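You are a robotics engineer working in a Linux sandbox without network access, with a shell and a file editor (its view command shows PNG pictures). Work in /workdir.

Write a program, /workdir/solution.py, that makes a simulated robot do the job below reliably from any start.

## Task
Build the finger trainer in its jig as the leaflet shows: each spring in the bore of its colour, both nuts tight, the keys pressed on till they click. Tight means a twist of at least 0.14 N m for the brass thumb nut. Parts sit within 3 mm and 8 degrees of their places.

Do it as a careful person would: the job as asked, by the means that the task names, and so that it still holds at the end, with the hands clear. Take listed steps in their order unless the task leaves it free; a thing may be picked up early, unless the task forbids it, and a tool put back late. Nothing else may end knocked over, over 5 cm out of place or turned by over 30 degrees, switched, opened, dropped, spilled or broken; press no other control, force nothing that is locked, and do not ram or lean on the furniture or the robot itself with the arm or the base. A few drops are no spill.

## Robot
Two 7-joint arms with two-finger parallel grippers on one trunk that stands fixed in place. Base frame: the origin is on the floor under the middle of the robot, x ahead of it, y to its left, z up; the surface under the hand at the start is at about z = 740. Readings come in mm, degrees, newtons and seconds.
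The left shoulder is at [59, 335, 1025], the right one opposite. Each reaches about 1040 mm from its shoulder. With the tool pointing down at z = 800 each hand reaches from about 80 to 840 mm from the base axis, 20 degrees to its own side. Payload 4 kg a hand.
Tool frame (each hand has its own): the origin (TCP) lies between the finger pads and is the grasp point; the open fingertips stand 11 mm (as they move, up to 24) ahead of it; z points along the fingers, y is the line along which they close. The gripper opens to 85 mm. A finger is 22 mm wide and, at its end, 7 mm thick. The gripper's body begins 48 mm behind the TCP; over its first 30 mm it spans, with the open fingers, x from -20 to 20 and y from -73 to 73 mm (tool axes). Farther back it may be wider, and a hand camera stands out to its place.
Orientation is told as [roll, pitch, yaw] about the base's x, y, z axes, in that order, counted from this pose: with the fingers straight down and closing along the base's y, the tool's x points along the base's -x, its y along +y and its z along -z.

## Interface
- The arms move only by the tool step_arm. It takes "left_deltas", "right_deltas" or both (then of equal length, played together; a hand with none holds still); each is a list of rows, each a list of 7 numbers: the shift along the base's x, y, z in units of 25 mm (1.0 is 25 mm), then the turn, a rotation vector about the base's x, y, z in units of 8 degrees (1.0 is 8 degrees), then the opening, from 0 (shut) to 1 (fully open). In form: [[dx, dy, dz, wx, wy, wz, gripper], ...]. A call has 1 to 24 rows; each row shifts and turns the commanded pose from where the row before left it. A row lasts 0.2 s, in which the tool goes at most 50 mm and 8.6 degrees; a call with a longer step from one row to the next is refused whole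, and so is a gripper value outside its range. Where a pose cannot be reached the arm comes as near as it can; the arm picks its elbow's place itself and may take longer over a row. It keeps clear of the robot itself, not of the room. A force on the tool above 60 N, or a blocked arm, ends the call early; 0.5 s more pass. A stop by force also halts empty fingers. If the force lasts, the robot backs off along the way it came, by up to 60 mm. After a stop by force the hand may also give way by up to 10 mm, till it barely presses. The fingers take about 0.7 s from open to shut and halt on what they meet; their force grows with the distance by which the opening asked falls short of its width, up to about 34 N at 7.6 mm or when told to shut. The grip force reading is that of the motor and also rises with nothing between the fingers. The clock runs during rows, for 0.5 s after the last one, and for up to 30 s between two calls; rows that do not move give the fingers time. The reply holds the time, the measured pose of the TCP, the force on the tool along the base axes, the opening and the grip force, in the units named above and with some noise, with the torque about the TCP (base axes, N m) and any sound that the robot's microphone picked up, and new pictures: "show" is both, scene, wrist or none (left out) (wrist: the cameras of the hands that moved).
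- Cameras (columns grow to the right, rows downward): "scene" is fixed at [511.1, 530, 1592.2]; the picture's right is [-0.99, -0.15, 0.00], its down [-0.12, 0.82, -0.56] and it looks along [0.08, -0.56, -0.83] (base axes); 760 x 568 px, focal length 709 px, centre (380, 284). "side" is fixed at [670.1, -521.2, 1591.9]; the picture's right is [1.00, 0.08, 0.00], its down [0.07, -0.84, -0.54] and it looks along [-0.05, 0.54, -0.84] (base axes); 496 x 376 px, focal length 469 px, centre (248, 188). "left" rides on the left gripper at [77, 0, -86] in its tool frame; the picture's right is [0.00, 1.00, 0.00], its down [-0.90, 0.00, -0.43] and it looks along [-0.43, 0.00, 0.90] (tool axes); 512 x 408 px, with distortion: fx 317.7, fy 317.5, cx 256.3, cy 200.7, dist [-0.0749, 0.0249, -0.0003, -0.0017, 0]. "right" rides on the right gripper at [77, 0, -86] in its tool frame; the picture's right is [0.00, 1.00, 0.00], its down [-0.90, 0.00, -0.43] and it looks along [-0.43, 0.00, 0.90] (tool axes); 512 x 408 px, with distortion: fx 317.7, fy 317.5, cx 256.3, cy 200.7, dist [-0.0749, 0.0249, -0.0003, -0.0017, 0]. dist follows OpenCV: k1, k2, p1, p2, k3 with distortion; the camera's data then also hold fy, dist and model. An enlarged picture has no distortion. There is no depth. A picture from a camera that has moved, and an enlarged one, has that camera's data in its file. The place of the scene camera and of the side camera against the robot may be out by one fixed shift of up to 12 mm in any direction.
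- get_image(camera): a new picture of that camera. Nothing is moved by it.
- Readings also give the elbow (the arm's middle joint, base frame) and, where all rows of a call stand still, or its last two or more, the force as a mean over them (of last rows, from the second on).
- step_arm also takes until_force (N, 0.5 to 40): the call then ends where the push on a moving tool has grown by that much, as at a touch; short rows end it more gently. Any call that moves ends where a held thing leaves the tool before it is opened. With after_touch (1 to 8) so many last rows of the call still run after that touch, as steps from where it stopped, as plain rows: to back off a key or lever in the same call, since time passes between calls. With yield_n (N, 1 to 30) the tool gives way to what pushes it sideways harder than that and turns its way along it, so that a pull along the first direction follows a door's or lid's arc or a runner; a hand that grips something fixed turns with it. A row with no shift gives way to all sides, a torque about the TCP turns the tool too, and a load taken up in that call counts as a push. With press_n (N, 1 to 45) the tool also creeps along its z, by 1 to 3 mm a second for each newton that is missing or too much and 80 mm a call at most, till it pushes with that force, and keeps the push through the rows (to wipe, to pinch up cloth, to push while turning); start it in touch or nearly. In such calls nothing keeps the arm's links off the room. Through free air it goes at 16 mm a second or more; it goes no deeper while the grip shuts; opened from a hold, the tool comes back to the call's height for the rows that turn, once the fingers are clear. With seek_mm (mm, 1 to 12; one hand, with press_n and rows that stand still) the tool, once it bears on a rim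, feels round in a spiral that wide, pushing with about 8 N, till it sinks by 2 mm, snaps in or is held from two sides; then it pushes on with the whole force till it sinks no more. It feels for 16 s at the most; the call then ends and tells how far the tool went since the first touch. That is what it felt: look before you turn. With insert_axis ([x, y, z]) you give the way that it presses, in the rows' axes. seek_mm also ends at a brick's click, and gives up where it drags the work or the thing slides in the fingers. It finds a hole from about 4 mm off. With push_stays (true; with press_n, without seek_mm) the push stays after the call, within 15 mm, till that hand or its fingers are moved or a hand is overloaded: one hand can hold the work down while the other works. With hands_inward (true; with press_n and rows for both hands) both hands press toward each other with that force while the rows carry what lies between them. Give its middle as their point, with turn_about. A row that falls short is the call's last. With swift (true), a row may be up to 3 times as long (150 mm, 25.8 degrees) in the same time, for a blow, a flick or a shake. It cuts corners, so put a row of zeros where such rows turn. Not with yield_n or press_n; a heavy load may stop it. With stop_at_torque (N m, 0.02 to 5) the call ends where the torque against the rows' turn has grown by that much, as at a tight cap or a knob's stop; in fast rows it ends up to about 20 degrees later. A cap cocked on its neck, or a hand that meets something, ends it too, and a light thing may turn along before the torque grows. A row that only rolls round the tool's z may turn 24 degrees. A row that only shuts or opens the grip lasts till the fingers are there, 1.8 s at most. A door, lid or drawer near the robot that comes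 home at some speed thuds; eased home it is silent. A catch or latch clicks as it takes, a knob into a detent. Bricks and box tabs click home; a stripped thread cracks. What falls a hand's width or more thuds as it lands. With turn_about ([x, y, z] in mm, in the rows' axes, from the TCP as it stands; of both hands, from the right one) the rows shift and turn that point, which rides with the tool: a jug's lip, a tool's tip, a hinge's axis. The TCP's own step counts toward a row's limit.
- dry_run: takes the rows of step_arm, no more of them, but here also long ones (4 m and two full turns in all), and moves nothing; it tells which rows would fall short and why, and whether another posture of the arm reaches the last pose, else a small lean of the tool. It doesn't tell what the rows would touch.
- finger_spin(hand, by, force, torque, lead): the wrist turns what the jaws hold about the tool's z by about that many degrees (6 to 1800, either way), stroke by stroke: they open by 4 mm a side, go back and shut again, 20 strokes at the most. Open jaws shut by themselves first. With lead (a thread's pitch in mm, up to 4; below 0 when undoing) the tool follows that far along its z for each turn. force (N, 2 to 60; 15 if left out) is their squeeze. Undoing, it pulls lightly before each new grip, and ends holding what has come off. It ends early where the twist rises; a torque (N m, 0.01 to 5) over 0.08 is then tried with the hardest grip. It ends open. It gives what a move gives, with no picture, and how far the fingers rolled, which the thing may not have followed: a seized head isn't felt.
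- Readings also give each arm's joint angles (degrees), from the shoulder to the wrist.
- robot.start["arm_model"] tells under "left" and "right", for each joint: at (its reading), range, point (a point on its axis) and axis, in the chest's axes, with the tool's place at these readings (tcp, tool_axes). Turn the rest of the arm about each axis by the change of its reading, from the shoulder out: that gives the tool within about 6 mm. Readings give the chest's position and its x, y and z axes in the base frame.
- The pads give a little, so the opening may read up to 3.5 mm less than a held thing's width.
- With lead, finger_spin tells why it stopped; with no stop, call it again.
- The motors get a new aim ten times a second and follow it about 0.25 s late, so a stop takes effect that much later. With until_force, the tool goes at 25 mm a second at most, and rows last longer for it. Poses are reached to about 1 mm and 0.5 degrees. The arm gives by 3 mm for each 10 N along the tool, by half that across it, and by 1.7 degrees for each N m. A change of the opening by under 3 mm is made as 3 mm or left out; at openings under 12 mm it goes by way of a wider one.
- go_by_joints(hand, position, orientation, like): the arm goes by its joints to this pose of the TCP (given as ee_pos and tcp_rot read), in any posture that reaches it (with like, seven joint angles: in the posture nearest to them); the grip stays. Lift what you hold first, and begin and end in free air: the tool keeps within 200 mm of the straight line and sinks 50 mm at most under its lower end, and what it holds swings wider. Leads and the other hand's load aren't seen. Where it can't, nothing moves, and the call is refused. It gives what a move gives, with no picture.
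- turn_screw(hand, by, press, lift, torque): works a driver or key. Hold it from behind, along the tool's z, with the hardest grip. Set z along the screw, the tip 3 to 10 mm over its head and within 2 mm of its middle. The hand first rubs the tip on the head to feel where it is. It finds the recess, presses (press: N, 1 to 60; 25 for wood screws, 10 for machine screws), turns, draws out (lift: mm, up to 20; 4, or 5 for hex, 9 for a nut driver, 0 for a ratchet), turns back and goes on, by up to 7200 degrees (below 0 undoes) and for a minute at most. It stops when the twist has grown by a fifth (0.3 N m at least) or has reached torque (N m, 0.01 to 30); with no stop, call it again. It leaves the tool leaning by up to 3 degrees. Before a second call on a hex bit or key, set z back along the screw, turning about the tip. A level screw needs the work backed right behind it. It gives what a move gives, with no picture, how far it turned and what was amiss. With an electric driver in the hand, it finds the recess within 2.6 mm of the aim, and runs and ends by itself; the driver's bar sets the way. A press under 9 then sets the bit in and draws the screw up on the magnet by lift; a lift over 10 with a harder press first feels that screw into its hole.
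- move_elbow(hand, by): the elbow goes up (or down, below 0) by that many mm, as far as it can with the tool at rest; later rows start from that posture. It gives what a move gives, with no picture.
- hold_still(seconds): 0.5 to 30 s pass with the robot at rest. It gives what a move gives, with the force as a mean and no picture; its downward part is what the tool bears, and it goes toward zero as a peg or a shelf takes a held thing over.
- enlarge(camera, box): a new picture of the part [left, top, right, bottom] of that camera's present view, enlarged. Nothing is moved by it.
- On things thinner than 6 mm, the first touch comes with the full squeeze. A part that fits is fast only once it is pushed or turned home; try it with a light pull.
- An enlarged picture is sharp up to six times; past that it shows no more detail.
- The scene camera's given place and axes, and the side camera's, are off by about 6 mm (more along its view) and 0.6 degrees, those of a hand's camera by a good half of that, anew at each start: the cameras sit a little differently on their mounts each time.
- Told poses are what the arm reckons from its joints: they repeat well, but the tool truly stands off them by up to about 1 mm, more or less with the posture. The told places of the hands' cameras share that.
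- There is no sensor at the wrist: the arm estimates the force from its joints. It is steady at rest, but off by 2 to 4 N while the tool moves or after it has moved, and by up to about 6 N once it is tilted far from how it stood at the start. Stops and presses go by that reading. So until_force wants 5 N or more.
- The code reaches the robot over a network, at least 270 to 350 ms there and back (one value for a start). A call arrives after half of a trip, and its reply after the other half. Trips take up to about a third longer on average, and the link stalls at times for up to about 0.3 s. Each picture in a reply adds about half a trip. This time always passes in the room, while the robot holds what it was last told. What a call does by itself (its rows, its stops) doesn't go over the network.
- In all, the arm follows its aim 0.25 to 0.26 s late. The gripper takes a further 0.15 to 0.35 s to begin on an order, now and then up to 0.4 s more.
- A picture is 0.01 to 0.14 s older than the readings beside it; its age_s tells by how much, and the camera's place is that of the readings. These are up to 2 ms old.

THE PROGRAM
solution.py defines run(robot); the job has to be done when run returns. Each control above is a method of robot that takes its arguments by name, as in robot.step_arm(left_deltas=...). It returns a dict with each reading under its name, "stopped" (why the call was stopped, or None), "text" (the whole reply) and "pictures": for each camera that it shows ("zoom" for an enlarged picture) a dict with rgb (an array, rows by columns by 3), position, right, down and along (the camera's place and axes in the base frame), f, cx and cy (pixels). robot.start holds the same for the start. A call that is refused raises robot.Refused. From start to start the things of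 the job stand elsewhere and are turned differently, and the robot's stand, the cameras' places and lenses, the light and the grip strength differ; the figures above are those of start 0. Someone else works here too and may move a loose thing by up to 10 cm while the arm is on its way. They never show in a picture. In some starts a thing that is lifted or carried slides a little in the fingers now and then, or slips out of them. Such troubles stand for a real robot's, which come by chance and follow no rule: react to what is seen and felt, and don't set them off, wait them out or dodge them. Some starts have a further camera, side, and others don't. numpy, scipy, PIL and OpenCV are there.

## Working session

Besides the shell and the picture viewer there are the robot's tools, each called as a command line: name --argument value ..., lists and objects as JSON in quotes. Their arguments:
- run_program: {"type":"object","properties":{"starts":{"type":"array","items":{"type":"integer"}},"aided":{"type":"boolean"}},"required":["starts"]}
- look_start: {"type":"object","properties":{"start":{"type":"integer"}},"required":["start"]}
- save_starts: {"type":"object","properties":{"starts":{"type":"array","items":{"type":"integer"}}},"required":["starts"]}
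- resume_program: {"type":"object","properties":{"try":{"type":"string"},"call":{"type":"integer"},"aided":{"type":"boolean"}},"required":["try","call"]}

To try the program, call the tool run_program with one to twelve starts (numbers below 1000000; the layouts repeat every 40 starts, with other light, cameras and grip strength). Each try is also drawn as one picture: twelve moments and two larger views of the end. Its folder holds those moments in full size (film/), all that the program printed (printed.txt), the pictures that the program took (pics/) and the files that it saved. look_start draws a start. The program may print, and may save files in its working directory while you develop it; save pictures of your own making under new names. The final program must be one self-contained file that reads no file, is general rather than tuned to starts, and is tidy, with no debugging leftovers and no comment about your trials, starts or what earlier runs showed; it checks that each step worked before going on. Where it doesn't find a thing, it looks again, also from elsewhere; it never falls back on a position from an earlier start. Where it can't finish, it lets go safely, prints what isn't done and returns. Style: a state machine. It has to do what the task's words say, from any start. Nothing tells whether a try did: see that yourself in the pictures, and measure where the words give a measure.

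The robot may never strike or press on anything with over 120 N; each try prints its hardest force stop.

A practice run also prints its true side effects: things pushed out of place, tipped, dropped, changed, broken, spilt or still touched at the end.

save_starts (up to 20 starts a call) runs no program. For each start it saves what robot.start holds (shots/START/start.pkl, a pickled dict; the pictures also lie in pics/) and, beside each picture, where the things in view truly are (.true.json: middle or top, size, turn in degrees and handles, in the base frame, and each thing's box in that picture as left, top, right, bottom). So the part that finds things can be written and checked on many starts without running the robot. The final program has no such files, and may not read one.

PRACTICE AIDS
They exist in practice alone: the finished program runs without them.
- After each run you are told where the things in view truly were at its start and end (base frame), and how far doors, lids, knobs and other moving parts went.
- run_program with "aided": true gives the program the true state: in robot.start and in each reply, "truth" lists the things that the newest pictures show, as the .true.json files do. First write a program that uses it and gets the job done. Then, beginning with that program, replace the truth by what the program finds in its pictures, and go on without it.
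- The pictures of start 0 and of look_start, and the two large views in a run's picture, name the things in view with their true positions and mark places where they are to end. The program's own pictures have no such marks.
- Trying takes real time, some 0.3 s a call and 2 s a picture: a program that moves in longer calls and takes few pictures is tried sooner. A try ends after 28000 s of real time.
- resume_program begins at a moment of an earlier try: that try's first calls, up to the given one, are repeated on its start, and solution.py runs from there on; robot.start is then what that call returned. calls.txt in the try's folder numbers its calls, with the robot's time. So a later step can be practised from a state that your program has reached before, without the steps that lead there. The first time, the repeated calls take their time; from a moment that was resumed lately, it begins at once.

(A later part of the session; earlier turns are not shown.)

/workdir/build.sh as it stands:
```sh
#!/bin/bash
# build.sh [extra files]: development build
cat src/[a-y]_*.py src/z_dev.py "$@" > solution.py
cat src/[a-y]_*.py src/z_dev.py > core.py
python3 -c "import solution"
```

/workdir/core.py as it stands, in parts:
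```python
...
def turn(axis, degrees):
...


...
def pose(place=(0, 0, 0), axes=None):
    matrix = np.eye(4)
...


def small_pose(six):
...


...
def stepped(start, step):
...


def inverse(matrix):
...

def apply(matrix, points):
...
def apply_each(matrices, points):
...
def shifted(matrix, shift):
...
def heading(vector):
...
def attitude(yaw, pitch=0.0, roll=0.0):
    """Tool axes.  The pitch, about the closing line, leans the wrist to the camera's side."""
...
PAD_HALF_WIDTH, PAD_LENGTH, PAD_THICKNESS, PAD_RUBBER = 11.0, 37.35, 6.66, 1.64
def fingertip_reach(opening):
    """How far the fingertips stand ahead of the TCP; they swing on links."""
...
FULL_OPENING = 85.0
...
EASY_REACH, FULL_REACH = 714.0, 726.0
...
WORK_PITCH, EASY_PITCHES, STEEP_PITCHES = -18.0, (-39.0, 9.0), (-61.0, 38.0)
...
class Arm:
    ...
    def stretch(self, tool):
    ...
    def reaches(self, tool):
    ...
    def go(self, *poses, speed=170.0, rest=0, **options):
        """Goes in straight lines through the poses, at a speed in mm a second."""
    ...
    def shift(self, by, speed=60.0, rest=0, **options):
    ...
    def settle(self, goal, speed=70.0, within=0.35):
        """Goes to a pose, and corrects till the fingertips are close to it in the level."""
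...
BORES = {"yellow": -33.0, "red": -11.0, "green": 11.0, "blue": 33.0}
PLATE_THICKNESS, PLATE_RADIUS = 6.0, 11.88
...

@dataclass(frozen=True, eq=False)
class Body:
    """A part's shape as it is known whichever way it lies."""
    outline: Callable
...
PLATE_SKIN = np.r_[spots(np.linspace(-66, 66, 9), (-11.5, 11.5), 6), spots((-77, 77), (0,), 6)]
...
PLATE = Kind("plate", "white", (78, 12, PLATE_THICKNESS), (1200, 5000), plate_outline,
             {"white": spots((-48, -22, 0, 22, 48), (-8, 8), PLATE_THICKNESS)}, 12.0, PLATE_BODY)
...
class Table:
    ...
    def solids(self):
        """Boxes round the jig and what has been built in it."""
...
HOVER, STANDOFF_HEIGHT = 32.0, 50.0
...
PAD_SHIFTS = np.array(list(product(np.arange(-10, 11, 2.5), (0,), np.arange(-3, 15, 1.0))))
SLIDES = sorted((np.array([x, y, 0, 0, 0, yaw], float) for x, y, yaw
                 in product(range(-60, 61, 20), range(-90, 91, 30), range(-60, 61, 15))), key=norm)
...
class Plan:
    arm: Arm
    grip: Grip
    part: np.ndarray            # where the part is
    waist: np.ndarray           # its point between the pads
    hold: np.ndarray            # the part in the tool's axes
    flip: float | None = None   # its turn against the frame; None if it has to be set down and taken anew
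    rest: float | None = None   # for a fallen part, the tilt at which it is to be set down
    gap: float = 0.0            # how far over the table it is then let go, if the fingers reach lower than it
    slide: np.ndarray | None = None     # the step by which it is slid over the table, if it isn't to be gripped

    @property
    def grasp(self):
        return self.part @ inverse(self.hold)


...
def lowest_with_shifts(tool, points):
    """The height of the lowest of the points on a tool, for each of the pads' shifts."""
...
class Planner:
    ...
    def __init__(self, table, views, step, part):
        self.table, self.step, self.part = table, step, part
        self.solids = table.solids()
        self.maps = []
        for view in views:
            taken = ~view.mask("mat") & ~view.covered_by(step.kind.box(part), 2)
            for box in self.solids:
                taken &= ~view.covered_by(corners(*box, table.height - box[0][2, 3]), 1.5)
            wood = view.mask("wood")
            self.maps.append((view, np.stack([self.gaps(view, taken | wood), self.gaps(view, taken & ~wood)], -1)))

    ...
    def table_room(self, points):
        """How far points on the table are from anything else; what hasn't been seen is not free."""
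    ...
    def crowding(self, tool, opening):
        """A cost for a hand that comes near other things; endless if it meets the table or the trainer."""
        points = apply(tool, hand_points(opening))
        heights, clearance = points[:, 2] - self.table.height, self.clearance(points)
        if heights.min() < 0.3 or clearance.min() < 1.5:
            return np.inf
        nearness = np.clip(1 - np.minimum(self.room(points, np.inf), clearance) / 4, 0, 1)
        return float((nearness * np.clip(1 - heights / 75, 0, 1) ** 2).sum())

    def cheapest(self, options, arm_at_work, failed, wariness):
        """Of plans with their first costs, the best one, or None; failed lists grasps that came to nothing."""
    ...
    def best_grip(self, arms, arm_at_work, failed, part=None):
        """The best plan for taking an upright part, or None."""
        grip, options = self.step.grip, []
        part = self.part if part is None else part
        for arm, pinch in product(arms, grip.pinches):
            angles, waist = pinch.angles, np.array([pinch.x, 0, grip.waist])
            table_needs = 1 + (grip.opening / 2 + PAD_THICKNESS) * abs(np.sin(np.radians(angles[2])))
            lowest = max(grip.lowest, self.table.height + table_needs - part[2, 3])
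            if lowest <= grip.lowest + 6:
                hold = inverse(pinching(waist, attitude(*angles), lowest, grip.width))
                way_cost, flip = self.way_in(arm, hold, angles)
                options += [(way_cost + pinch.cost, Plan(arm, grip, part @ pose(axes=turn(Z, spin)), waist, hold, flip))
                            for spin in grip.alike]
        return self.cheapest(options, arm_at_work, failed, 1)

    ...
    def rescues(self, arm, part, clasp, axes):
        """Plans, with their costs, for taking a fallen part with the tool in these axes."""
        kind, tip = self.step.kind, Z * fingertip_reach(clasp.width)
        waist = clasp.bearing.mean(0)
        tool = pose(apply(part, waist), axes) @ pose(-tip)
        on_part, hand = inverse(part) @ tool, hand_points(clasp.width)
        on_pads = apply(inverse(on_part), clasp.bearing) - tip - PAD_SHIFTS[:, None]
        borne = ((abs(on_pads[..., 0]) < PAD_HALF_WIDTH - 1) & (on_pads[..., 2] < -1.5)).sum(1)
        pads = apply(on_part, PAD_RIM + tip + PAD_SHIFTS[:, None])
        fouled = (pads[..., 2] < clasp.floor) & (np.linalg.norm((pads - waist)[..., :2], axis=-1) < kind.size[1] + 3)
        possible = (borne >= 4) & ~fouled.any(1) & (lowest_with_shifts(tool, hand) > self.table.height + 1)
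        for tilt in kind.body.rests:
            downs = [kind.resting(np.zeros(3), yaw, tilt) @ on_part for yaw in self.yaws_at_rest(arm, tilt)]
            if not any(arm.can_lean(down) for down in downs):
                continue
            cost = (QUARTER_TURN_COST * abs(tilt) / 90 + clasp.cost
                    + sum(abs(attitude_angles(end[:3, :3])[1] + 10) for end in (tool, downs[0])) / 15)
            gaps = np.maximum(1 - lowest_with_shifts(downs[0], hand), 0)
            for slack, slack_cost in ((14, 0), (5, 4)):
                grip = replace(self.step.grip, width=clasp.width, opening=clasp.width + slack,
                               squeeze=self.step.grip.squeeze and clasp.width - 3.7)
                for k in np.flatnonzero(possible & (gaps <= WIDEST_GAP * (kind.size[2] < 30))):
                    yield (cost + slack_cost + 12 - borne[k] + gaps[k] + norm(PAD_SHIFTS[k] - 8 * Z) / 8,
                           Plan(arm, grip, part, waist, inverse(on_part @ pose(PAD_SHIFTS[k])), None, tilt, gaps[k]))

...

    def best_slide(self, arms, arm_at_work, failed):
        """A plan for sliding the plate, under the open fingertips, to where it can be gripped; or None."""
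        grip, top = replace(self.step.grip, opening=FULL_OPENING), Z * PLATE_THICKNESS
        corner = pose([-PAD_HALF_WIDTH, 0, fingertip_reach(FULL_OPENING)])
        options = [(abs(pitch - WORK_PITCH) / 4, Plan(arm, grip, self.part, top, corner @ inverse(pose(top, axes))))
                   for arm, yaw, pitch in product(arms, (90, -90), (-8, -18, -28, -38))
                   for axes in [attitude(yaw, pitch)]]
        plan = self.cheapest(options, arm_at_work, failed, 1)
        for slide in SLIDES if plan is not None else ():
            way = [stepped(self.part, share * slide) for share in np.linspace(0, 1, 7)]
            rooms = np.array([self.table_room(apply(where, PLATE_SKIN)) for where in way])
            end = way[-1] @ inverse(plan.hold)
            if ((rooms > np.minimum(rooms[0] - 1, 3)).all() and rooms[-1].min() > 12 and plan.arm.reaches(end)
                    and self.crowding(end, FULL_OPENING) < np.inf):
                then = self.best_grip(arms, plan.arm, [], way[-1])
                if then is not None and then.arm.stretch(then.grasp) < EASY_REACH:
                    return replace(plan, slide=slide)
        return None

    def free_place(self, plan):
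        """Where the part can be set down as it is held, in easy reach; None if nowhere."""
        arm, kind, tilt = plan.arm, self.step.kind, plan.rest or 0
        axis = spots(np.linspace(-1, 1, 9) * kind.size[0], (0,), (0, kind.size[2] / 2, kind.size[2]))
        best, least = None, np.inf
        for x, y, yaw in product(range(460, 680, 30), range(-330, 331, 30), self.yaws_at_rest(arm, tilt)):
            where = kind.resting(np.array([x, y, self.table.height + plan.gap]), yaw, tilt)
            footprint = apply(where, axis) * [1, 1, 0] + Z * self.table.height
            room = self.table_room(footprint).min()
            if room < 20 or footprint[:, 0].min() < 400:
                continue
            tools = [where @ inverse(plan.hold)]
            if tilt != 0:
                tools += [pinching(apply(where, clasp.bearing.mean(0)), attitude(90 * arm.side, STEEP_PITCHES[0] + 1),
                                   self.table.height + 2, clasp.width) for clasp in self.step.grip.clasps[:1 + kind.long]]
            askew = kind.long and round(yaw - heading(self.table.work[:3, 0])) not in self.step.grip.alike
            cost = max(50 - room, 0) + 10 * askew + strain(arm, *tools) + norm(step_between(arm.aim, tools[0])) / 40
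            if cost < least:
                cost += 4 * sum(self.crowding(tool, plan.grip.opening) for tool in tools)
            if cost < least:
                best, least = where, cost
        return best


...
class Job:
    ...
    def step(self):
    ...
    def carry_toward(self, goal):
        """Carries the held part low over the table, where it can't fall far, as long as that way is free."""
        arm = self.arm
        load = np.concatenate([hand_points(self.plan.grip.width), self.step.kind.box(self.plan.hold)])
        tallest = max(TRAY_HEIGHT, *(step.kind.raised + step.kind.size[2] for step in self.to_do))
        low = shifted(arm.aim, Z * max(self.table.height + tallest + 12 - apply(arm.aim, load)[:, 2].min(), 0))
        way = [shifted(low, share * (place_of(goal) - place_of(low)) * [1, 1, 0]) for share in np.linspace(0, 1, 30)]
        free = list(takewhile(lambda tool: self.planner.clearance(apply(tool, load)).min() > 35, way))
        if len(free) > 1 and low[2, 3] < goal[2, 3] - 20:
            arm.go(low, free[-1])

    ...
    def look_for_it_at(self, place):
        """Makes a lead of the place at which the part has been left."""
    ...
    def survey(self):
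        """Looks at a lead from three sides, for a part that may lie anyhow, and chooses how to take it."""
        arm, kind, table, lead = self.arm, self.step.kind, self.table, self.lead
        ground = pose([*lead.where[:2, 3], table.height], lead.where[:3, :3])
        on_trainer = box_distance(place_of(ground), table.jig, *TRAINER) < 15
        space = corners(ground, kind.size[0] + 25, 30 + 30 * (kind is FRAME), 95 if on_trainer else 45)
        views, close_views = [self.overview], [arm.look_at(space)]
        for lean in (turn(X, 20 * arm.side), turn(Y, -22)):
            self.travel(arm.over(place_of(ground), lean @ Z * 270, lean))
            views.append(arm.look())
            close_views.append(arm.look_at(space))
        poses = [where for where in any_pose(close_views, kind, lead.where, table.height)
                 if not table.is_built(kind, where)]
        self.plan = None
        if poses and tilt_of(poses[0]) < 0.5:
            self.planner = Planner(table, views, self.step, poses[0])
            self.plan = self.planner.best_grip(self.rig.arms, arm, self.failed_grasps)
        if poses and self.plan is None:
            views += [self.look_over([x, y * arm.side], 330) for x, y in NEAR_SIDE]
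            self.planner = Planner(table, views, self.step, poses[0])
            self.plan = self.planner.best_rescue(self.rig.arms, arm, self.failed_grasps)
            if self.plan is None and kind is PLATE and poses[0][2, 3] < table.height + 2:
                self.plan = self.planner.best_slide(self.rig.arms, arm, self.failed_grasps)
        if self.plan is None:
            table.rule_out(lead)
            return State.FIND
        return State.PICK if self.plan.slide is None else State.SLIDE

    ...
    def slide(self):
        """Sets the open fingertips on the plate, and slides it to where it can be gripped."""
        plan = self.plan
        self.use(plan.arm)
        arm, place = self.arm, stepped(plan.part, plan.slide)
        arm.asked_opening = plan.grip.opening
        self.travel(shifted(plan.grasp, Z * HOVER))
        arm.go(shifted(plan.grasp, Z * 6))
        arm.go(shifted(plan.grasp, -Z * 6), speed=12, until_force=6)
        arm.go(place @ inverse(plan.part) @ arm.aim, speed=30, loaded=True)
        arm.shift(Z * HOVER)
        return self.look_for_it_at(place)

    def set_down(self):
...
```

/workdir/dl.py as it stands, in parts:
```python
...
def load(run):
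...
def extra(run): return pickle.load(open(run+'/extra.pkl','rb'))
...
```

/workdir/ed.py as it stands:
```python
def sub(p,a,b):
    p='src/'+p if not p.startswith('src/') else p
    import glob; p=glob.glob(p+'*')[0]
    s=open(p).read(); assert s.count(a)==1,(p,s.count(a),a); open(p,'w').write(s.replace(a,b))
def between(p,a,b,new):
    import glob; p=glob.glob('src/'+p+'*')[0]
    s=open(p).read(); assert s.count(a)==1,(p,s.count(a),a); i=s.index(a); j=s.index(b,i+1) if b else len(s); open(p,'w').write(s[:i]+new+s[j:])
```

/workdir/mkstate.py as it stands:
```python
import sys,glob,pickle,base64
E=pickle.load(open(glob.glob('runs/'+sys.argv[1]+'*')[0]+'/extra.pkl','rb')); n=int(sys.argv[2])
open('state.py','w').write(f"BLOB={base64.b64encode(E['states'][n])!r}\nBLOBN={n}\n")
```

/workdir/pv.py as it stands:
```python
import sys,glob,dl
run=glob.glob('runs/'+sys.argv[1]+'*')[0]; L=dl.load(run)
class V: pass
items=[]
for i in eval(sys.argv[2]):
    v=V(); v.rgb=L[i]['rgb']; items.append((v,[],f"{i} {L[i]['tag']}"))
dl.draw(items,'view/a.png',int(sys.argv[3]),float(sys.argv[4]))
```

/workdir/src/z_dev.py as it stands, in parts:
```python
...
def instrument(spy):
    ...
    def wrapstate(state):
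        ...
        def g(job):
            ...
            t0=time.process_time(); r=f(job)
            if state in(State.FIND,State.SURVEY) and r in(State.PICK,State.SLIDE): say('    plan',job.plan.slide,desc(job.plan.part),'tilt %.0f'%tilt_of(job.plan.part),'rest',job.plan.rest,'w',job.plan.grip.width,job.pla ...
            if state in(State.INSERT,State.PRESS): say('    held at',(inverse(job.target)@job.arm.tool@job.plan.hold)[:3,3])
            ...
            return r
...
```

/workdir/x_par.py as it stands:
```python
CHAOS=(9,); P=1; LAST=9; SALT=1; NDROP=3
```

View /workdir/view/a.png

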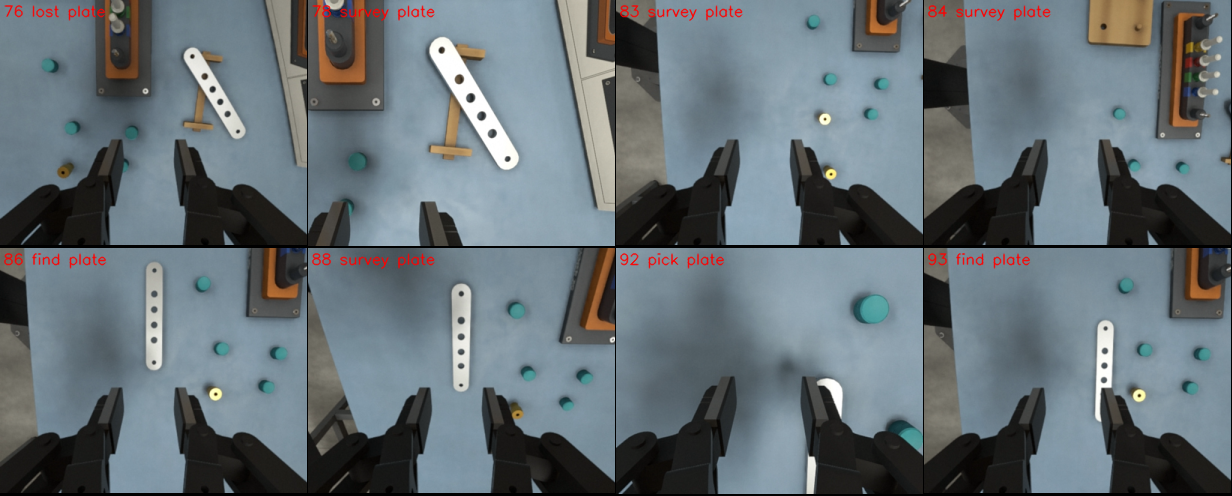

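```bash
cd /workdir; for a in "34 300 389" "44 245 370" "61 222 300" "61 340 430"; do set -- $a; echo == $1; python3 tr.py 038_start$1 $2 $3 b 170 | grep "any_pose\| plan\|TRUTH" | uniq; done; python3 pv.py 038_start32 "[71,73]" 2 .9; cp view/a.png view/b.png;  python3 pv.py 038_start35 "[133,135]" 2 .9; python3 -c "
import cv2,numpy as np
a,b=[cv2.imread('view/%s.png'%n) for n in 'ab']
cv2.imwrite('view/a.png',np.vstack([b,a]))"
```

```text
== 34
 TRUTH [([579, -30, 776], -90, 180)]
 TRUTH [([610, -37, 743], -93, 180)]
 fit76 pic118 any_pose lead [610.1 -36.5 752.92] [([610, -36.9, 742.9], 0), ([610, -36.9, 743], 0), ([610, -36.9, 743], 0)]
 TRUTH [([610, -37, 743], -93, 180)]
 fit77 pic134 any_pose lead [ 906.17 -102.02 752.92] []
 TRUTH [([610, -37, 743], -93, 180)]
 fit78 pic140 any_pose lead [ 884.61 -260.55 752.92] []
 TRUTH [([610, -37, 743], -93, 180)]
 fit79 pic149 any_pose lead [610.13 -36.52 752.92] [([610.1, -36.9, 743], 0), ([610.1, -36.9, 743], 0), ([610.1, -36.9, 743], 0)]
 plan None [610.12 -36.91 739.95] yaw -93.1 tilt 0 rest None w 24.5 37 crowd 0.0 right [-93.14 -18. -0. ] flip 0 stretch 580 cpu 0.8
 TRUTH [([610, -37, 743], -93, 180)]
 TRUTH [([610, -37, 775], -93, 180)]
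 TRUTH [([737, -55, 882], -90, 180)]
 TRUTH [([700, 0, 806], -90, 180)]
== 44
 TRUTH [([822, -106, 743], -66, 0)]
 fit67 pic85 any_pose lead [ 819.57 -106.19 752.37] [([822.8, -106, 743.5], 0), ([822.8, -106, 743.5], 0), ([822.6, -106, 743.8], 2)]
 TRUTH [([822, -106, 743], -66, 0)]
 fit68 pic93 any_pose lead [956.63 -57.13 752.37] []
 TRUTH [([822, -106, 743], -66, 0)]
 fit69 pic109 any_pose lead [956.39 -43.81 752.37] []
 TRUTH [([822, -106, 743], -66, 0)]
 fit70 pic119 any_pose lead [338.18 238.94 752.37] []
 TRUTH [([822, -106, 743], -66, 0)]
 fit71 pic126 any_pose lead [340.35 395.28 752.37] []
 TRUTH [([822, -106, 743], -66, 0)]
 fit72 pic135 any_pose lead [ 334.51 -430.74 752.37] []
 TRUTH [([822, -106, 743], -66, 0)]
 fit73 pic144 any_pose lead [ 834.94 -145.63 752.37] [([822.6, -106.1, 743.7], 0), ([824.1, -105.4, 744.9], 44)]
 plan None [ 822.61 -106.08 740.74] yaw 114.1 tilt 0 rest 0 w 24.5 38.5 crowd 2.0 left [114.06 -60. 0. ] flip None stretch 702 cpu 1.4
 TRUTH [([822, -106, 743], -66, 0)]
== 61
 TRUTH [([781, -135, 743], -100, 0)]
 fit63 pic77 any_pose lead [ 781.27 -136.72 753.73] [([782.2, -136.4, 743.5], 0), ([782.2, -136.4, 743.5], 0), ([782.2, -136.4, 743.5], 0)]
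 TRUTH [([781, -135, 743], -100, 0)]
 fit64 pic86 any_pose lead [ 941.75 -129.64 753.73] []
 TRUTH [([781, -135, 743], -100, 0)]
 fit65 pic100 any_pose lead [921.51 10.95 753.73] []
 TRUTH [([781, -135, 743], -100, 0)]
 fit66 pic109 any_pose lead [781.64 -94.24 753.73] [([782.4, -136.4, 743.8], 0), ([782.4, -136.4, 743.8], 0), ([782.3, -136.3, 743.9], 1)]
 plan None [ 782.42 -136.36 740.79] yaw -100.3 tilt 0 rest None w 24.5 37 crowd 0.6 right [-100.35 -18. -0. ] flip 0 stretch 711 cpu 0.8
 TRUTH [([781, -135, 743], -100, 0)]
 TRUTH [([781, -136, 775], -100, 0)]
 TRUTH [([768, -142, 743], -89, 0)]
== 61
 TRUTH [([759, -97, 776], -104, 180)]
 fit74 pic134 any_pose lead [610.65 -29.47 753.73] [([610.5, -29.7, 743.2], 0), ([610.5, -29.7, 743.2], 0), ([610.5, -29.8, 743.1], 0)]
 TRUTH [([609, -29, 743], -90, 180)]
 fit75 pic144 any_pose lead [ 941.89 -129.55 753.73] []
 TRUTH [([609, -29, 743], -90, 180)]
 fit76 pic162 any_pose lead [ 338.35 -246.39 753.73] []
 TRUTH [([609, -29, 743], -90, 180)]
 fit77 pic169 any_pose lead [ 337.56 -397.19 753.73] []
 TRUTH [([609, -29, 743], -90, 180)]
 fit78 pic176 any_pose lead [610.13 -29.59 753.73] [([610.3, -29.8, 743.8], 0), ([610.3, -29.8, 743.8], 0), ([610.3, -29.8, 743.8], 0)]
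 plan None [610.31 -29.77 740.77] yaw -89.8 tilt 0 rest None w 24.5 37 crowd 0.0 right [-89.76 -18. -0. ] flip 0 stretch 588 cpu 0.8
 TRUTH [([609, -29, 743], -90, 180)]
```

View /workdir/view/a.png

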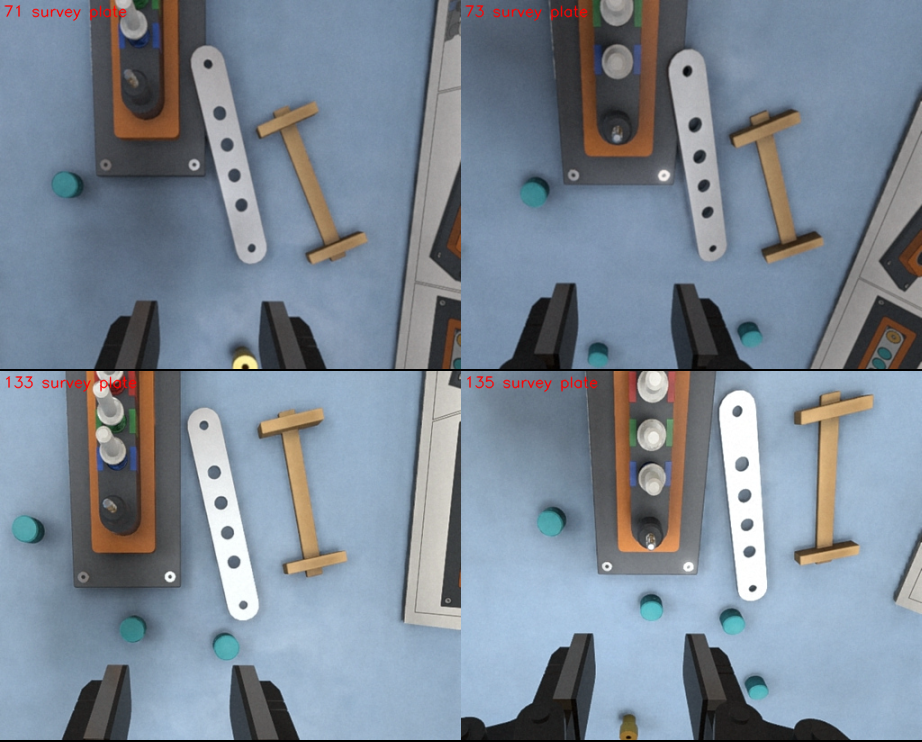

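```bash
cd /workdir; cat > e1.py <<'E'
from ed import *
between('f_','SLIDES = sorted(','\n\n@dataclass','''SLIDES = sorted((np.array([along, across, 0, 0, 0, yaw], float) for along, across, yaw
                 in product(range(-150, 151, 25), range(-40, 41, 10), range(-49, 50, 7))), key=norm)
''')
sub('f_','''    slide: np.ndarray | None = None     # the step by which it is slid over the table, if it isn't to be gripped
''','''    slide: np.ndarray | None = None     # its move over the table, if it is to be slid and not gripped
''')
between('f_','    def best_slide(self','    def free_place(','''    def best_slide(self, arms, arm_at_work, failed):
        """A plan for sliding the plate, under the open fingertips, to where it can be gripped; or None."""
        grip, top = replace(self.step.grip, opening=FULL_OPENING), Z * PLATE_THICKNESS
        corner = pose([-PAD_HALF_WIDTH, 0, fingertip_reach(FULL_OPENING)])
        options = [(abs(pitch - WORK_PITCH) / 4,
                    Plan(arm, grip, self.part, top, corner @ inverse(pose(top, attitude(yaw, pitch)))))
                   for arm, yaw, pitch in product(arms, (90, -90), (-8, -18, -28, -38))]
        plan = self.cheapest(options, arm_at_work, failed, 1)
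        flat = pose([*self.part[:2, 3], self.floor], turn(Z, heading(self.part[:3, 0])))
        for slide in SLIDES if plan is not None else ():
            way = np.array([flat @ small_pose(share * slide) for share in np.linspace(0, 1, 9)])
            rooms = self.table_room(apply_each(way, PLATE_SKIN).reshape(-1, 3)).reshape(len(way), -1)
            move = way[-1] @ inverse(flat)
            if ((rooms > np.minimum(rooms[0] - 1, 2)).all() and rooms[-1].min() > 4
                    and plan.arm.reaches(move @ plan.grasp) and self.crowding(move @ plan.grasp, grip.opening) < np.inf):
                then = self.best_grip(arms, plan.arm, [], way[-1])
                if then is not None and then.arm.stretch(then.grasp) < EASY_REACH:
                    return replace(plan, slide=move)
        return None

''')
sub('f_','''        self.solids = table.solids()
''','''        self.floor = min(table.height, apply(part, step.kind.middle)[2] - min(step.kind.body.rests.values()))
        self.solids = table.solids()
''')
sub('f_','heights, clearance = points[:, 2] - self.table.height,','heights, clearance = points[:, 2] - self.floor,')
sub('f_','max(grip.lowest, self.table.height + table_needs','max(grip.lowest, self.floor + table_needs')
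sub('f_','(lowest_with_shifts(tool, hand) > self.table.height + 1)','(lowest_with_shifts(tool, hand) > self.floor + 1)')
sub('g_','''kind is PLATE and poses[0][2, 3] < table.height + 2:''','''kind is PLATE and poses[0][2, 3] < table.height + 15:''')
sub('g_','''        arm, place = self.arm, stepped(plan.part, plan.slide)
''','''        arm = self.arm
''')
sub('g_','''        arm.go(place @ inverse(plan.part) @ arm.aim, speed=30, loaded=True)
        arm.shift(Z * HOVER)
        return self.look_for_it_at(place)
''','''        arm.go(plan.slide @ arm.aim, speed=25, press_n=6, insert_axis=[0, 0, -1])
        arm.shift(Z * HOVER)
        return self.look_for_it_at(plan.slide @ plan.part)
''')
E
python3 e1.py; sed -i "s/say('    plan',job.plan.slide,/say('    plan',None if job.plan.slide is None else desc(job.plan.slide@job.plan.part),/" src/z_dev.py; ./build.sh
python3 - <<'E'
import pickle
for r in ('038_start32','038_start35','038_start44','038_start61'):
    print(r,[k for k in sorted(pickle.load(open(f'runs/{r}/extra.pkl','rb'))['states']) if 195<k<345])
E
python3 mkstate.py 038_start32 206; echo "CHAOS=(); P=0; LAST=9; SALT=0" > x_par.py; ./build.sh state.py x_chaos.py x_par.py
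```

```text
038_start32 [198, 203, 206, 209, 222, 224, 226, 228, 230, 232, 234, 237, 239, 241, 251, 260, 262, 264, 277, 290, 292, 294, 297, 299, 301, 303, 313, 315, 328, 330, 332, 334, 337, 339, 341, 343]
038_start35 [201, 203, 212, 221, 230, 235, 239, 247, 248, 261, 266, 271, 284, 289, 294, 303, 308, 312, 317, 318, 322, 327, 330, 333]
038_start44 [198, 203, 207, 212, 213, 217, 223, 226, 229, 238, 244, 247, 250, 263, 272, 275, 277, 279, 282, 284, 286, 288, 290, 293, 296, 305, 307, 309, 312, 314, 323, 325, 334, 336, 339, 341]
038_start61 [197, 202, 206, 211, 212, 216, 221, 223, 226, 239, 241, 250, 252, 254, 256, 258, 260, 263, 265, 267, 276, 278, 281, 283, 292, 297, 300, 303, 312, 317, 319, 322, 335, 340]
```

resume_program --try "038_start32" --call 206 --aided true

```text
start 32: the program ran to its end; ended at 375 s after 45 calls; force stops 0; side effects: none; picture: runs/039_start32/film.png
truly, at the start (base frame, mm): black trainer frame middle [808.0, 152.0, 775.0], turned -86.0 degrees; silver guide plate middle [807.0, -121.0, 755.0], turned -67.0 degrees; yellow spring middle [731.0, 201.0, 776.0], turned -88.0 degrees; white plunger middle [674.0, 299.0, 765.0], turned -88.0 degrees; red spring middle [728.0, 301.0, 776.0], turned -88.0 degrees; white plunger middle [676.0, 249.0, 765.0], turned -88.0 degrees; green spring middle [733.0, 151.0, 776.0], turned -88.0 degrees; white plunger middle [677.0, 199.0, 765.0], turned -88.0 degrees; blue spring middle [730.0, 251.0, 776.0], turned -88.0 degrees; white plunger middle [679.0, 149.0, 765.0], turned -88.0 degrees; teal finger key middle [553.0, -171.0, 747.0], turned -57.0 degrees; teal finger key middle [680.0, -285.0, 747.0], turned -114.0 degrees; teal finger key middle [638.0,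 -121.0, 747.0], turned -112.0 degrees; teal finger key middle [820.0, -258.0, 747.0], turned -102.0 degrees; brass thumb nut middle [769.0, -254.0, 752.0], turned -99.0 degrees; brass thumb nut middle [703.0, -327.0, 752.0], turned -124.0 degrees
truly, at the end (base frame, mm): black trainer frame middle [699.0, -1.0, 785.0], turned -90.0 degrees; silver guide plate middle [699.0, 0.0, 806.0], turned -90.0 degrees; yellow spring middle [699.0, 33.0, 778.0], turned -88.0 degrees; white plunger middle [699.0, 33.0, 807.0], turned -89.0 degrees; red spring middle [700.0, 11.0, 778.0], turned -88.0 degrees; white plunger middle [699.0, 10.0, 807.0], turned -88.0 degrees; green spring middle [700.0, -11.0, 778.0], turned -89.0 degrees; white plunger middle [700.0, -34.0, 807.0], turned -88.0 degrees; blue spring middle [700.0, -34.0, 778.0], turned -88.0 degrees; white plunger middle [699.0, -12.0, 807.0], turned -88.0 degrees; teal finger key middle [553.0, -171.0, 747.0], turned -57.0 degrees; teal finger key middle [680.0, -285.0, 747.0], turned -114.0 degrees; teal finger key middle [638.0, -121.0, 747.0], turned -112.0 degrees; teal finger key middle [820.0, -258.0, 747.0], turned -102.0 degrees; brass thumb nut middle [769.0, -254.0, 752.0], turned -99.0 degrees; brass thumb nut middle [703.0, -327.0, 752.0], turned -124.0 degrees
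The finger trainer is built.
9:SURVEY>SLIDE@222 | sim 375s real 59s calls 251
```

```bash
cd /workdir; python3 tr.py 039_start32 221 245 | cut -c1-200; python3 mkstate.py 038_start35 330; ./build.sh state.py x_chaos.py x_par.py
```

```text
 #221 326.8 r 6x [ 0. 150. -0.1] -> [520.6, -86.8, 965] [-0.1, 18.1, -89.9] F[1.2, 0, -1.2] w34.8
 plan [ 757.8 -104.43 746.31] yaw 90.5 lean [12.1 -3. ] [ 757.8 -104.43 746.31] yaw 104.5 lean [12.5 0. ] tilt 13 rest None w 24.5 85.0 crowd 0.0 right [-165.49 -15.8 -3.15] flip None stretch 661 cpu 
 TRUTH [([758, -104, 749], -76, 12)]
SLIDE [put on the guide plate] call 222 t=327
 #223 331.5 r 15x [ 245.5 -15.4 -167.6] -> [766, -102.6, 797.9] [-3.4, 15.6, -166.4] F[0.6, 0.3, -1.3] w85.2
 #224 332.6 r 1x [ 0.1 -0. -26.1] -> [767.2, -101.9, 774.2] [-3.4, 15.8, -166.4] F[0.3, -0.5, 0.5] w85.2
 #225 334.8 r 7x [ -0.9 -0.8 -14.8] {uf 6} -> [766.5, -102.3, 765.4] [-3.4, 15.8, -166.4] F[1.5, 1.3, 1.4] w85.2 stop r 7 (right hand): FORCE
 #226 336.0 r 2x [ 0.1 -2.3 0. ] {'press_n': 6} -> [766.1, -104.7, 762] [-3, 15.8, 179.4] F[0.8, -0.2, 0.9] w85.2
 #227 337.4 r 3x [ 0. 0. 32.] -> [766.4, -104.7, 794.7] [-3.1, 15.9, 179.5] F[0.4, -0.2, -1] w85.2
 TRUTH [([759, -105, 743], -88, 0)]
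FIND [put on the guide plate] call 227 t=337
 #228 341.4 r 16x [-22.4 -83.6 130.7] -> [742.9, -189, 925.4] [-0.1, 17.9, -89.7] F[1, 1.6, -2.4] w85.2
SURVEY [put on the guide plate] call 229 t=341
 #231 344.2 r 4x [-38.7 75.2 -13.6] -> [704.3, -113, 911.7] [0, -2.2, -89.9] F[0.5, -1.3, 0.3] w85.2
 #234 347.5 r 7x [ -6.7 -39.6 -18.1] -> [698.3, -153.3, 893.9] [23, 16.7, -83.1] F[1.2, 0.1, -1.4] w85.2
 fit1 pic12 any_pose lead [ 758.98 -105.06 752.22] [([759.5, -105.1, 743.4], 0), ([759.5, -105.1, 743.4], 0), ([759.5, -105.1, 743.4], 0)]
 plan None [ 759.52 -105.13 740.43] yaw -88.0 tilt 0 rest None w 24.5 37 crowd 0.0 right [-88.02 -18. -0. ] flip 0 stretch 713 cpu 0.7
 TRUTH [([759, -105, 743], -88, 0)]
PICK [put on the guide plate] call 236 t=348
 #237 351.8 r 7x [ 62.2 15.6 -94.4] -> [759.7, -137.5, 799.2] [0, 17.8, -88] F[0.6, 0.6, -1.9] w36.3
 fit2 pic15 plate [ 759.35 -105.1 740.56] yaw -88.1 q1.00
 fit3 pic15 plate [ 759.35 -105.1 740.59] yaw -88.1 q1.00 marks 0.70
 #239 355.1 r 8x [ 0.3 0.1 -31.6] {uf 8} -> [760.2, -137.6, 767.5] [0, 17.8, -88.1] F[-0.5, -0.2, 0.5] w36.9
 #240 356.7 r 1x [0. 0. 0.] -> [760.3, -137.6, 767.9] [0, 17.8, -88.1] F[-0.8, 0.4, 0.6] w24.0
 #241 358.2 r 3x [ 0. 0. 32.] -> [760.4, -137.5, 800.8] [0, 17.8, -88.1] F[1.9, -0.6, -2.9] w24.0
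 TRUTH [([759, -105, 776], -88, 0)]
AIM [put on the guide plate] call 241 t=358
 #242 360.4 r 7x [-19.9 52.9 105.8] -> [740.3, -84.3, 905.5] [0, 17.9, -90] F[0.5, -0.1, -1.5] w24.0
 fit4 pic16 plate [740.64 -51.72 879.38] yaw -90.1 lean [ 0. -0.1] q0.86
 hold change [-0.06 0.13 -0.25] [-0.05 0.06 0.17]
 fit5 pic17 filled_frame [700.11 -0.47 750.5 ] yaw -89.9 q0.66
 TRUTH [([740, -52, 881], -90, 0)]
INSERT [put on the guide plate] call 244 t=360
 #245 363.0 r 3x [-40.5 51.4 -25.5] -> [700.4, -33.7, 880.9] [0.1, 17.8, -89.5] F[0, -0.2, -1.6] w24.0
```

resume_program --try "038_start35" --call 330 --aided true

```text
start 35: the program ran to its end; ended at 613 s after 64 calls; force stops 0; side effects: none; picture: runs/040_start35/film.png
truly, at the start (base frame, mm): black trainer frame middle [789.0, 137.0, 775.0], turned -116.0 degrees; silver guide plate middle [821.0, -50.0, 755.0], turned -70.0 degrees; yellow spring middle [597.0, 155.0, 776.0], turned -105.0 degrees; white plunger middle [571.0, 266.0, 765.0], turned -105.0 degrees; red spring middle [623.0, 251.0, 776.0], turned -105.0 degrees; white plunger middle [558.0, 218.0, 765.0], turned -105.0 degrees; green spring middle [584.0, 107.0, 776.0], turned -105.0 degrees; white plunger middle [545.0, 169.0, 765.0], turned -105.0 degrees; blue spring middle [610.0, 203.0, 776.0], turned -105.0 degrees; white plunger middle [532.0, 121.0, 765.0], turned -105.0 degrees; teal finger key middle [628.0, -72.0, 747.0], turned -102.0 degrees; teal finger key middle [774.0, -160.0, 747.0], turned -57.0 degrees; teal finger key middle [704.0, -146.0, 747.0], turned -83.0 degrees; teal finger key middle [808.0, -236.0, 747.0], turned -71.0 degrees; brass thumb nut middle [683.0, -287.0, 752.0], turned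 -71.0 degrees; brass thumb nut middle [766.0, -336.0, 752.0], turned -91.0 degrees
truly, at the end (base frame, mm): black trainer frame middle [700.0, 0.0, 785.0], turned -90.0 degrees; silver guide plate middle [700.0, 0.0, 806.0], turned -90.0 degrees; yellow spring middle [700.0, 32.0, 778.0], turned -76.0 degrees; white plunger middle [700.0, 11.0, 807.0], turned -105.0 degrees; red spring middle [700.0, 11.0, 778.0], turned -105.0 degrees; white plunger middle [700.0, 32.0, 807.0], turned -115.0 degrees; green spring middle [700.0, -11.0, 778.0], turned -105.0 degrees; white plunger middle [700.0, -33.0, 807.0], turned -105.0 degrees; blue spring middle [700.0, -33.0, 778.0], turned -105.0 degrees; white plunger middle [700.0, -11.0, 807.0], turned -106.0 degrees; teal finger key middle [628.0, -72.0, 747.0], turned -102.0 degrees; teal finger key middle [774.0, -160.0, 747.0], turned -57.0 degrees; teal finger key middle [704.0, -146.0, 747.0], turned -83.0 degrees; teal finger key middle [808.0, -236.0, 747.0], turned -71.0 degrees; brass thumb nut middle [683.0, -287.0, 752.0], turned -71.0 degrees; brass thumb nut middle [766.0, -336.0, 752.0], turned -91.0 degrees
The finger trainer is built.
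9:SURVEY>SLIDE@346 9:SURVEY>SLIDE@364 | sim 612s real 89s calls 394
```

```bash
cd /workdir; python3 tr.py 040_start35 345 385 | grep -v "^ #3[0-9][0-9] [0-9.]* [rl] [0-9]*x [^{]*$" | cut -c1-200; python3 tr.py 038_start38 304 345 | grep -v "^ #3[0-9][0-9] [0-9.]* [rl] [0-9]*x [^{]*$" | cut -c1-200
```

```text
 plan [ 803.96 -108.01 740.32] yaw 131.5 [772.84 -64.05 740.32] yaw 103.5 tilt 0 rest None w 24.5 85.0 crowd 0.0 right [-166.51 -18. 0. ] flip None stretch 677 cpu 2.3
 TRUTH [([772, -64, 743], -77, 180)]
SLIDE [put on the guide plate] call 346 t=528
 #349 536.3 r 6x [ -0.3 0.5 -14.2] {uf 6} -> [779.6, -63.4, 759.8] [0.1, 18, -166.5] F[-2.4, -1.3, 1.5] w85.2 stop r 6 (right hand): FORCE
 #350 539.4 r 11x [ 29.8 -40.8 0. ] {'press_n': 6} -> [810.3, -104, 758.9] [-0.3, 18, -138.9] F[-2.3, 0.5, 4.8] w86.0
 TRUTH [([797, -112, 743], -61, 180)]
FIND [put on the guide plate] call 351 t=541
SURVEY [put on the guide plate] call 353 t=544
 fit1 pic12 any_pose lead [ 795.26 -112.2 752.23] [([798, -112.2, 743.1], 0), ([798, -112.2, 743.1], 0), ([798, -112.2, 743], 2)]
 plan [ 798.03 -112.22 740.08] yaw 126.3 [ 798.03 -112.22 740.08] yaw 119.3 tilt 0 rest None w 24.5 85.0 crowd 0.0 right [-150.72 -18. 0. ] flip None stretch 687 cpu 1.2
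 TRUTH [([797, -112, 743], -61, 180)]
SLIDE [put on the guide plate] call 364 t=557
 #367 565.0 r 5x [ 0.2 0.1 -11.9] {uf 6} -> [804.5, -109, 759.9] [0.1, 17.8, -150.7] F[-1.3, 0.1, 1.5] w85.2 stop r 5 (right hand): FORCE
 #368 566.0 r 1x [-0.5 0.8 0. ] {'press_n': 6} -> [803.5, -107.8, 759.6] [0.1, 18, -144] F[-1.1, 0.4, 3.3] w85.2
 TRUTH [([796, -113, 743], -57, 180)]
FIND [put on the guide plate] call 369 t=568
SURVEY [put on the guide plate] call 371 t=570
 fit2 pic20 any_pose lead [ 794.85 -113.01 752.23] [([797.4, -112.7, 742.9], 0), ([797.4, -112.7, 742.9], 0), ([798.3, -112, 743], 24)]
 plan None [ 797.35 -112.68 739.94] yaw 122.8 tilt 0 rest None w 24.5 37 crowd 0.0 left [122.75 -28. 0. ] flip 180 stretch 703 cpu 0.7
 TRUTH [([796, -113, 743], -57, 180)]
PICK [put on the guide plate] call 378 t=578
 fit3 pic23 plate [ 795.7 -111.9 739.9] yaw 122.7 q1.00
 fit4 pic23 plate [ 795.7 -111.9 739.9] yaw 122.7 q1.00 marks 1.00
 #382 591.4 l 8x [ -1.4 0.9 -32.1] {uf 8} -> [775.6, -80.5, 767.9] [0.2, 28.2, 122.7] F[0.8, 0.9, -0.1] w36.7
 TRUTH [([797, -113, 775], -57, 180)]
AIM [put on the guide plate] call 384 t=594
 fit5 pic24 plate [740.17 50.33 878.72] yaw 90.0 lean [-0.1 -0.2] q0.99
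 hold change [ 0.01 -0.05 0. ] [-0.03 -0.17 0.06]
 fit6 pic25 filled_frame [699.44 0.31 750.39] yaw -89.9 q0.62
 TRUTH [([740, 50, 882], -90, 180)]
 plan [-20. 0. 0. 0. 0. 0.] [644.89 -19.51 740.6 ] yaw 90.2 tilt 0 rest None w 24.5 85.0 crowd 0.0 right [-179.83 -28. -0. ] flip None stretch 545 cpu 2.9
 TRUTH [([645, -20, 743], -90, 0)]
SLIDE [put on the guide plate] call 305 t=457
 #308 467.4 r 6x [ -0. -0.1 -12. ] {uf 6} -> [649.9, -20, 760.6] [0, 28, -179.8] F[-1.7, 0.7, -0.3] w85.2 stop r 6 (right hand): FORCE
 TRUTH [([638, -19, 743], -91, 0)]
FIND [put on the guide plate] call 310 t=471
SURVEY [put on the guide plate] call 312 t=475
 fit75 pic114 any_pose lead [637.34 -18. 752.2 ] [([637.8, -18.6, 743.5], 0), ([637.8, -18.6, 743.5], 0), ([637.8, -18.6, 743.6], 0)]
 plan [-20. 0. 0. 0. 0. 0.] [637.78 -18.6 740.52] yaw 89.3 tilt 0 rest None w 24.5 85.0 crowd 0.7 right [179.25 -18. -0. ] flip None stretch 585 cpu 3.0
 TRUTH [([638, -19, 743], -91, 0)]
SLIDE [put on the guide plate] call 323 t=488
 #326 498.6 r 6x [ 0.1 0.1 -12.1] {uf 6} -> [645.6, -19.9, 759.7] [0, 17.9, 179] F[-1.2, 0.1, 0.4] w85.2 stop r 6 (right hand): FORCE
 TRUTH [([636, -20, 743], -93, 0)]
FIND [put on the guide plate] call 328 t=502
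SURVEY [put on the guide plate] call 330 t=506
 fit76 pic122 any_pose lead [635.4 -18.94 752.2 ] [([636.2, -19.2, 743.6], 0), ([636.2, -19.2, 743.6], 0), ([636.2, -19.2, 743.6], 0)]
 plan None [636.22 -19.16 740.58] yaw 87.6 tilt 0 rest 0 w 24.5 29.5 crowd 0.1 right [-92.43 -0. -0. ] flip None stretch 629 cpu 2.3
 TRUTH [([636, -20, 743], -93, 0)]
PICK [put on the guide plate] call 341 t=519
 fit77 pic127 plate [636.56 -19.13 740.39] yaw 87.6 q1.00
 #344 527.2 r 8x [ 0. 0.4 -31.9] {uf 8} -> [634.3, -84.2, 767.5] [0.3, 0.2, -92.5] F[-2, 0.3, 2.7] w29.2
```

```bash
cd /workdir; cat > e1.py <<'E'
from ed import *
sub('f_','''        """A plan for sliding the plate, under the open fingertips, to where it can be gripped; or None."""
        grip, top = replace(self.step.grip, opening=FULL_OPENING), Z * PLATE_THICKNESS
        corner = pose([-PAD_HALF_WIDTH, 0, fingertip_reach(FULL_OPENING)])
        options = [(abs(pitch - WORK_PITCH) / 4,
                    Plan(arm, grip, self.part, top, corner @ inverse(pose(top, attitude(yaw, pitch)))))
                   for arm, yaw, pitch in product(arms, (90, -90), (-8, -18, -28, -38))]
''','''        """A plan for sliding the plate, by fingertips in two holes, to where it can be gripped; or None."""
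        grip, top = replace(self.step.grip, opening=2 * max(BORES.values()) - PAD_THICKNESS), Z * PLATE_THICKNESS
        corner = pose([-PAD_HALF_WIDTH, 0, fingertip_reach(grip.opening)])
        options = [(cost, Plan(arm, grip, self.part, top, corner @ inverse(pose(top, attitude(yaw, pitch)))))
                   for arm, yaw, (cost, pitch) in product(arms, (90, -90), enumerate((-28, -38, -18, -8)))]
''')
sub('g_','''        """Sets the open fingertips on the plate, and slides it to where it can be gripped."""''','''        """Sets the fingertips' corners in two holes of the plate, and slides it to where it can be gripped."""''')
sub('g_','''        arm.go(shifted(plan.grasp, Z * 6))
        arm.go(shifted(plan.grasp, -Z * 6), speed=12, until_force=6)
''','''        arm.settle(shifted(plan.grasp, Z * 6))
        arm.go(shifted(plan.grasp, -Z * 8), speed=12, until_force=6)
''')
E
python3 e1.py;  python3 mkstate.py 038_start38 289; ./build.sh state.py x_chaos.py x_par.py
```

```text
(no output)
```

resume_program --try "038_start38" --call 289 --aided true

```text
start 38: the program ran to its end; ended at 565 s after 77 calls; force stops 0; side effects: none; picture: runs/041_start38/film.png
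truly, at the start (base frame, mm): black trainer frame middle [826.0, 149.0, 775.0], turned -75.0 degrees; silver guide plate middle [807.0, -97.0, 755.0], turned -91.0 degrees; yellow spring middle [715.0, 232.0, 776.0], turned -62.0 degrees; white plunger middle [620.0, 294.0, 765.0], turned -62.0 degrees; red spring middle [667.0, 320.0, 776.0], turned -62.0 degrees; white plunger middle [643.0, 250.0, 765.0], turned -62.0 degrees; green spring middle [738.0, 188.0, 776.0], turned -62.0 degrees; white plunger middle [667.0, 206.0, 765.0], turned -62.0 degrees; blue spring middle [691.0, 276.0, 776.0], turned -62.0 degrees; white plunger middle [691.0, 162.0, 765.0], turned -62.0 degrees; teal finger key middle [568.0, -140.0, 747.0], turned -62.0 degrees; teal finger key middle [756.0, -152.0, 747.0], turned -56.0 degrees; teal finger key middle [712.0, -185.0, 747.0], turned -90.0 degrees; teal finger key middle [711.0, -248.0, 747.0], turned -63.0 degrees; brass thumb nut middle [768.0, -249.0, 752.0], turned -96.0 degrees; brass thumb nut middle [652.0, -284.0, 752.0], turned -82.0 degrees
truly, at the end (base frame, mm): black trainer frame middle [700.0, 1.0, 785.0], turned -90.0 degrees; silver guide plate middle [699.0, 1.0, 806.0], turned 90.0 degrees; yellow spring middle [700.0, 34.0, 778.0], turned -61.0 degrees; white plunger middle [700.0, 34.0, 807.0], turned -62.0 degrees; red spring middle [699.0, 12.0, 778.0], turned -62.0 degrees; white plunger middle [700.0, 12.0, 807.0], turned -62.0 degrees; green spring middle [700.0, -10.0, 778.0], turned -62.0 degrees; white plunger middle [700.0, -10.0, 807.0], turned -62.0 degrees; blue spring middle [699.0, -32.0, 778.0], turned -62.0 degrees; white plunger middle [699.0, -32.0, 807.0], turned -63.0 degrees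; teal finger key middle [568.0, -140.0, 747.0], turned -62.0 degrees; teal finger key middle [756.0, -152.0, 747.0], turned -56.0 degrees; teal finger key middle [712.0, -185.0, 747.0], turned -90.0 degrees; teal finger key middle [711.0, -248.0, 747.0], turned -63.0 degrees; brass thumb nut middle [768.0, -249.0, 752.0], turned -96.0 degrees; brass thumb nut middle [652.0, -284.0, 752.0], turned -82.0 degrees
The finger trainer is built.
9:SURVEY>SLIDE@305 9:(0>0) | sim 565s real 140s calls 366
```

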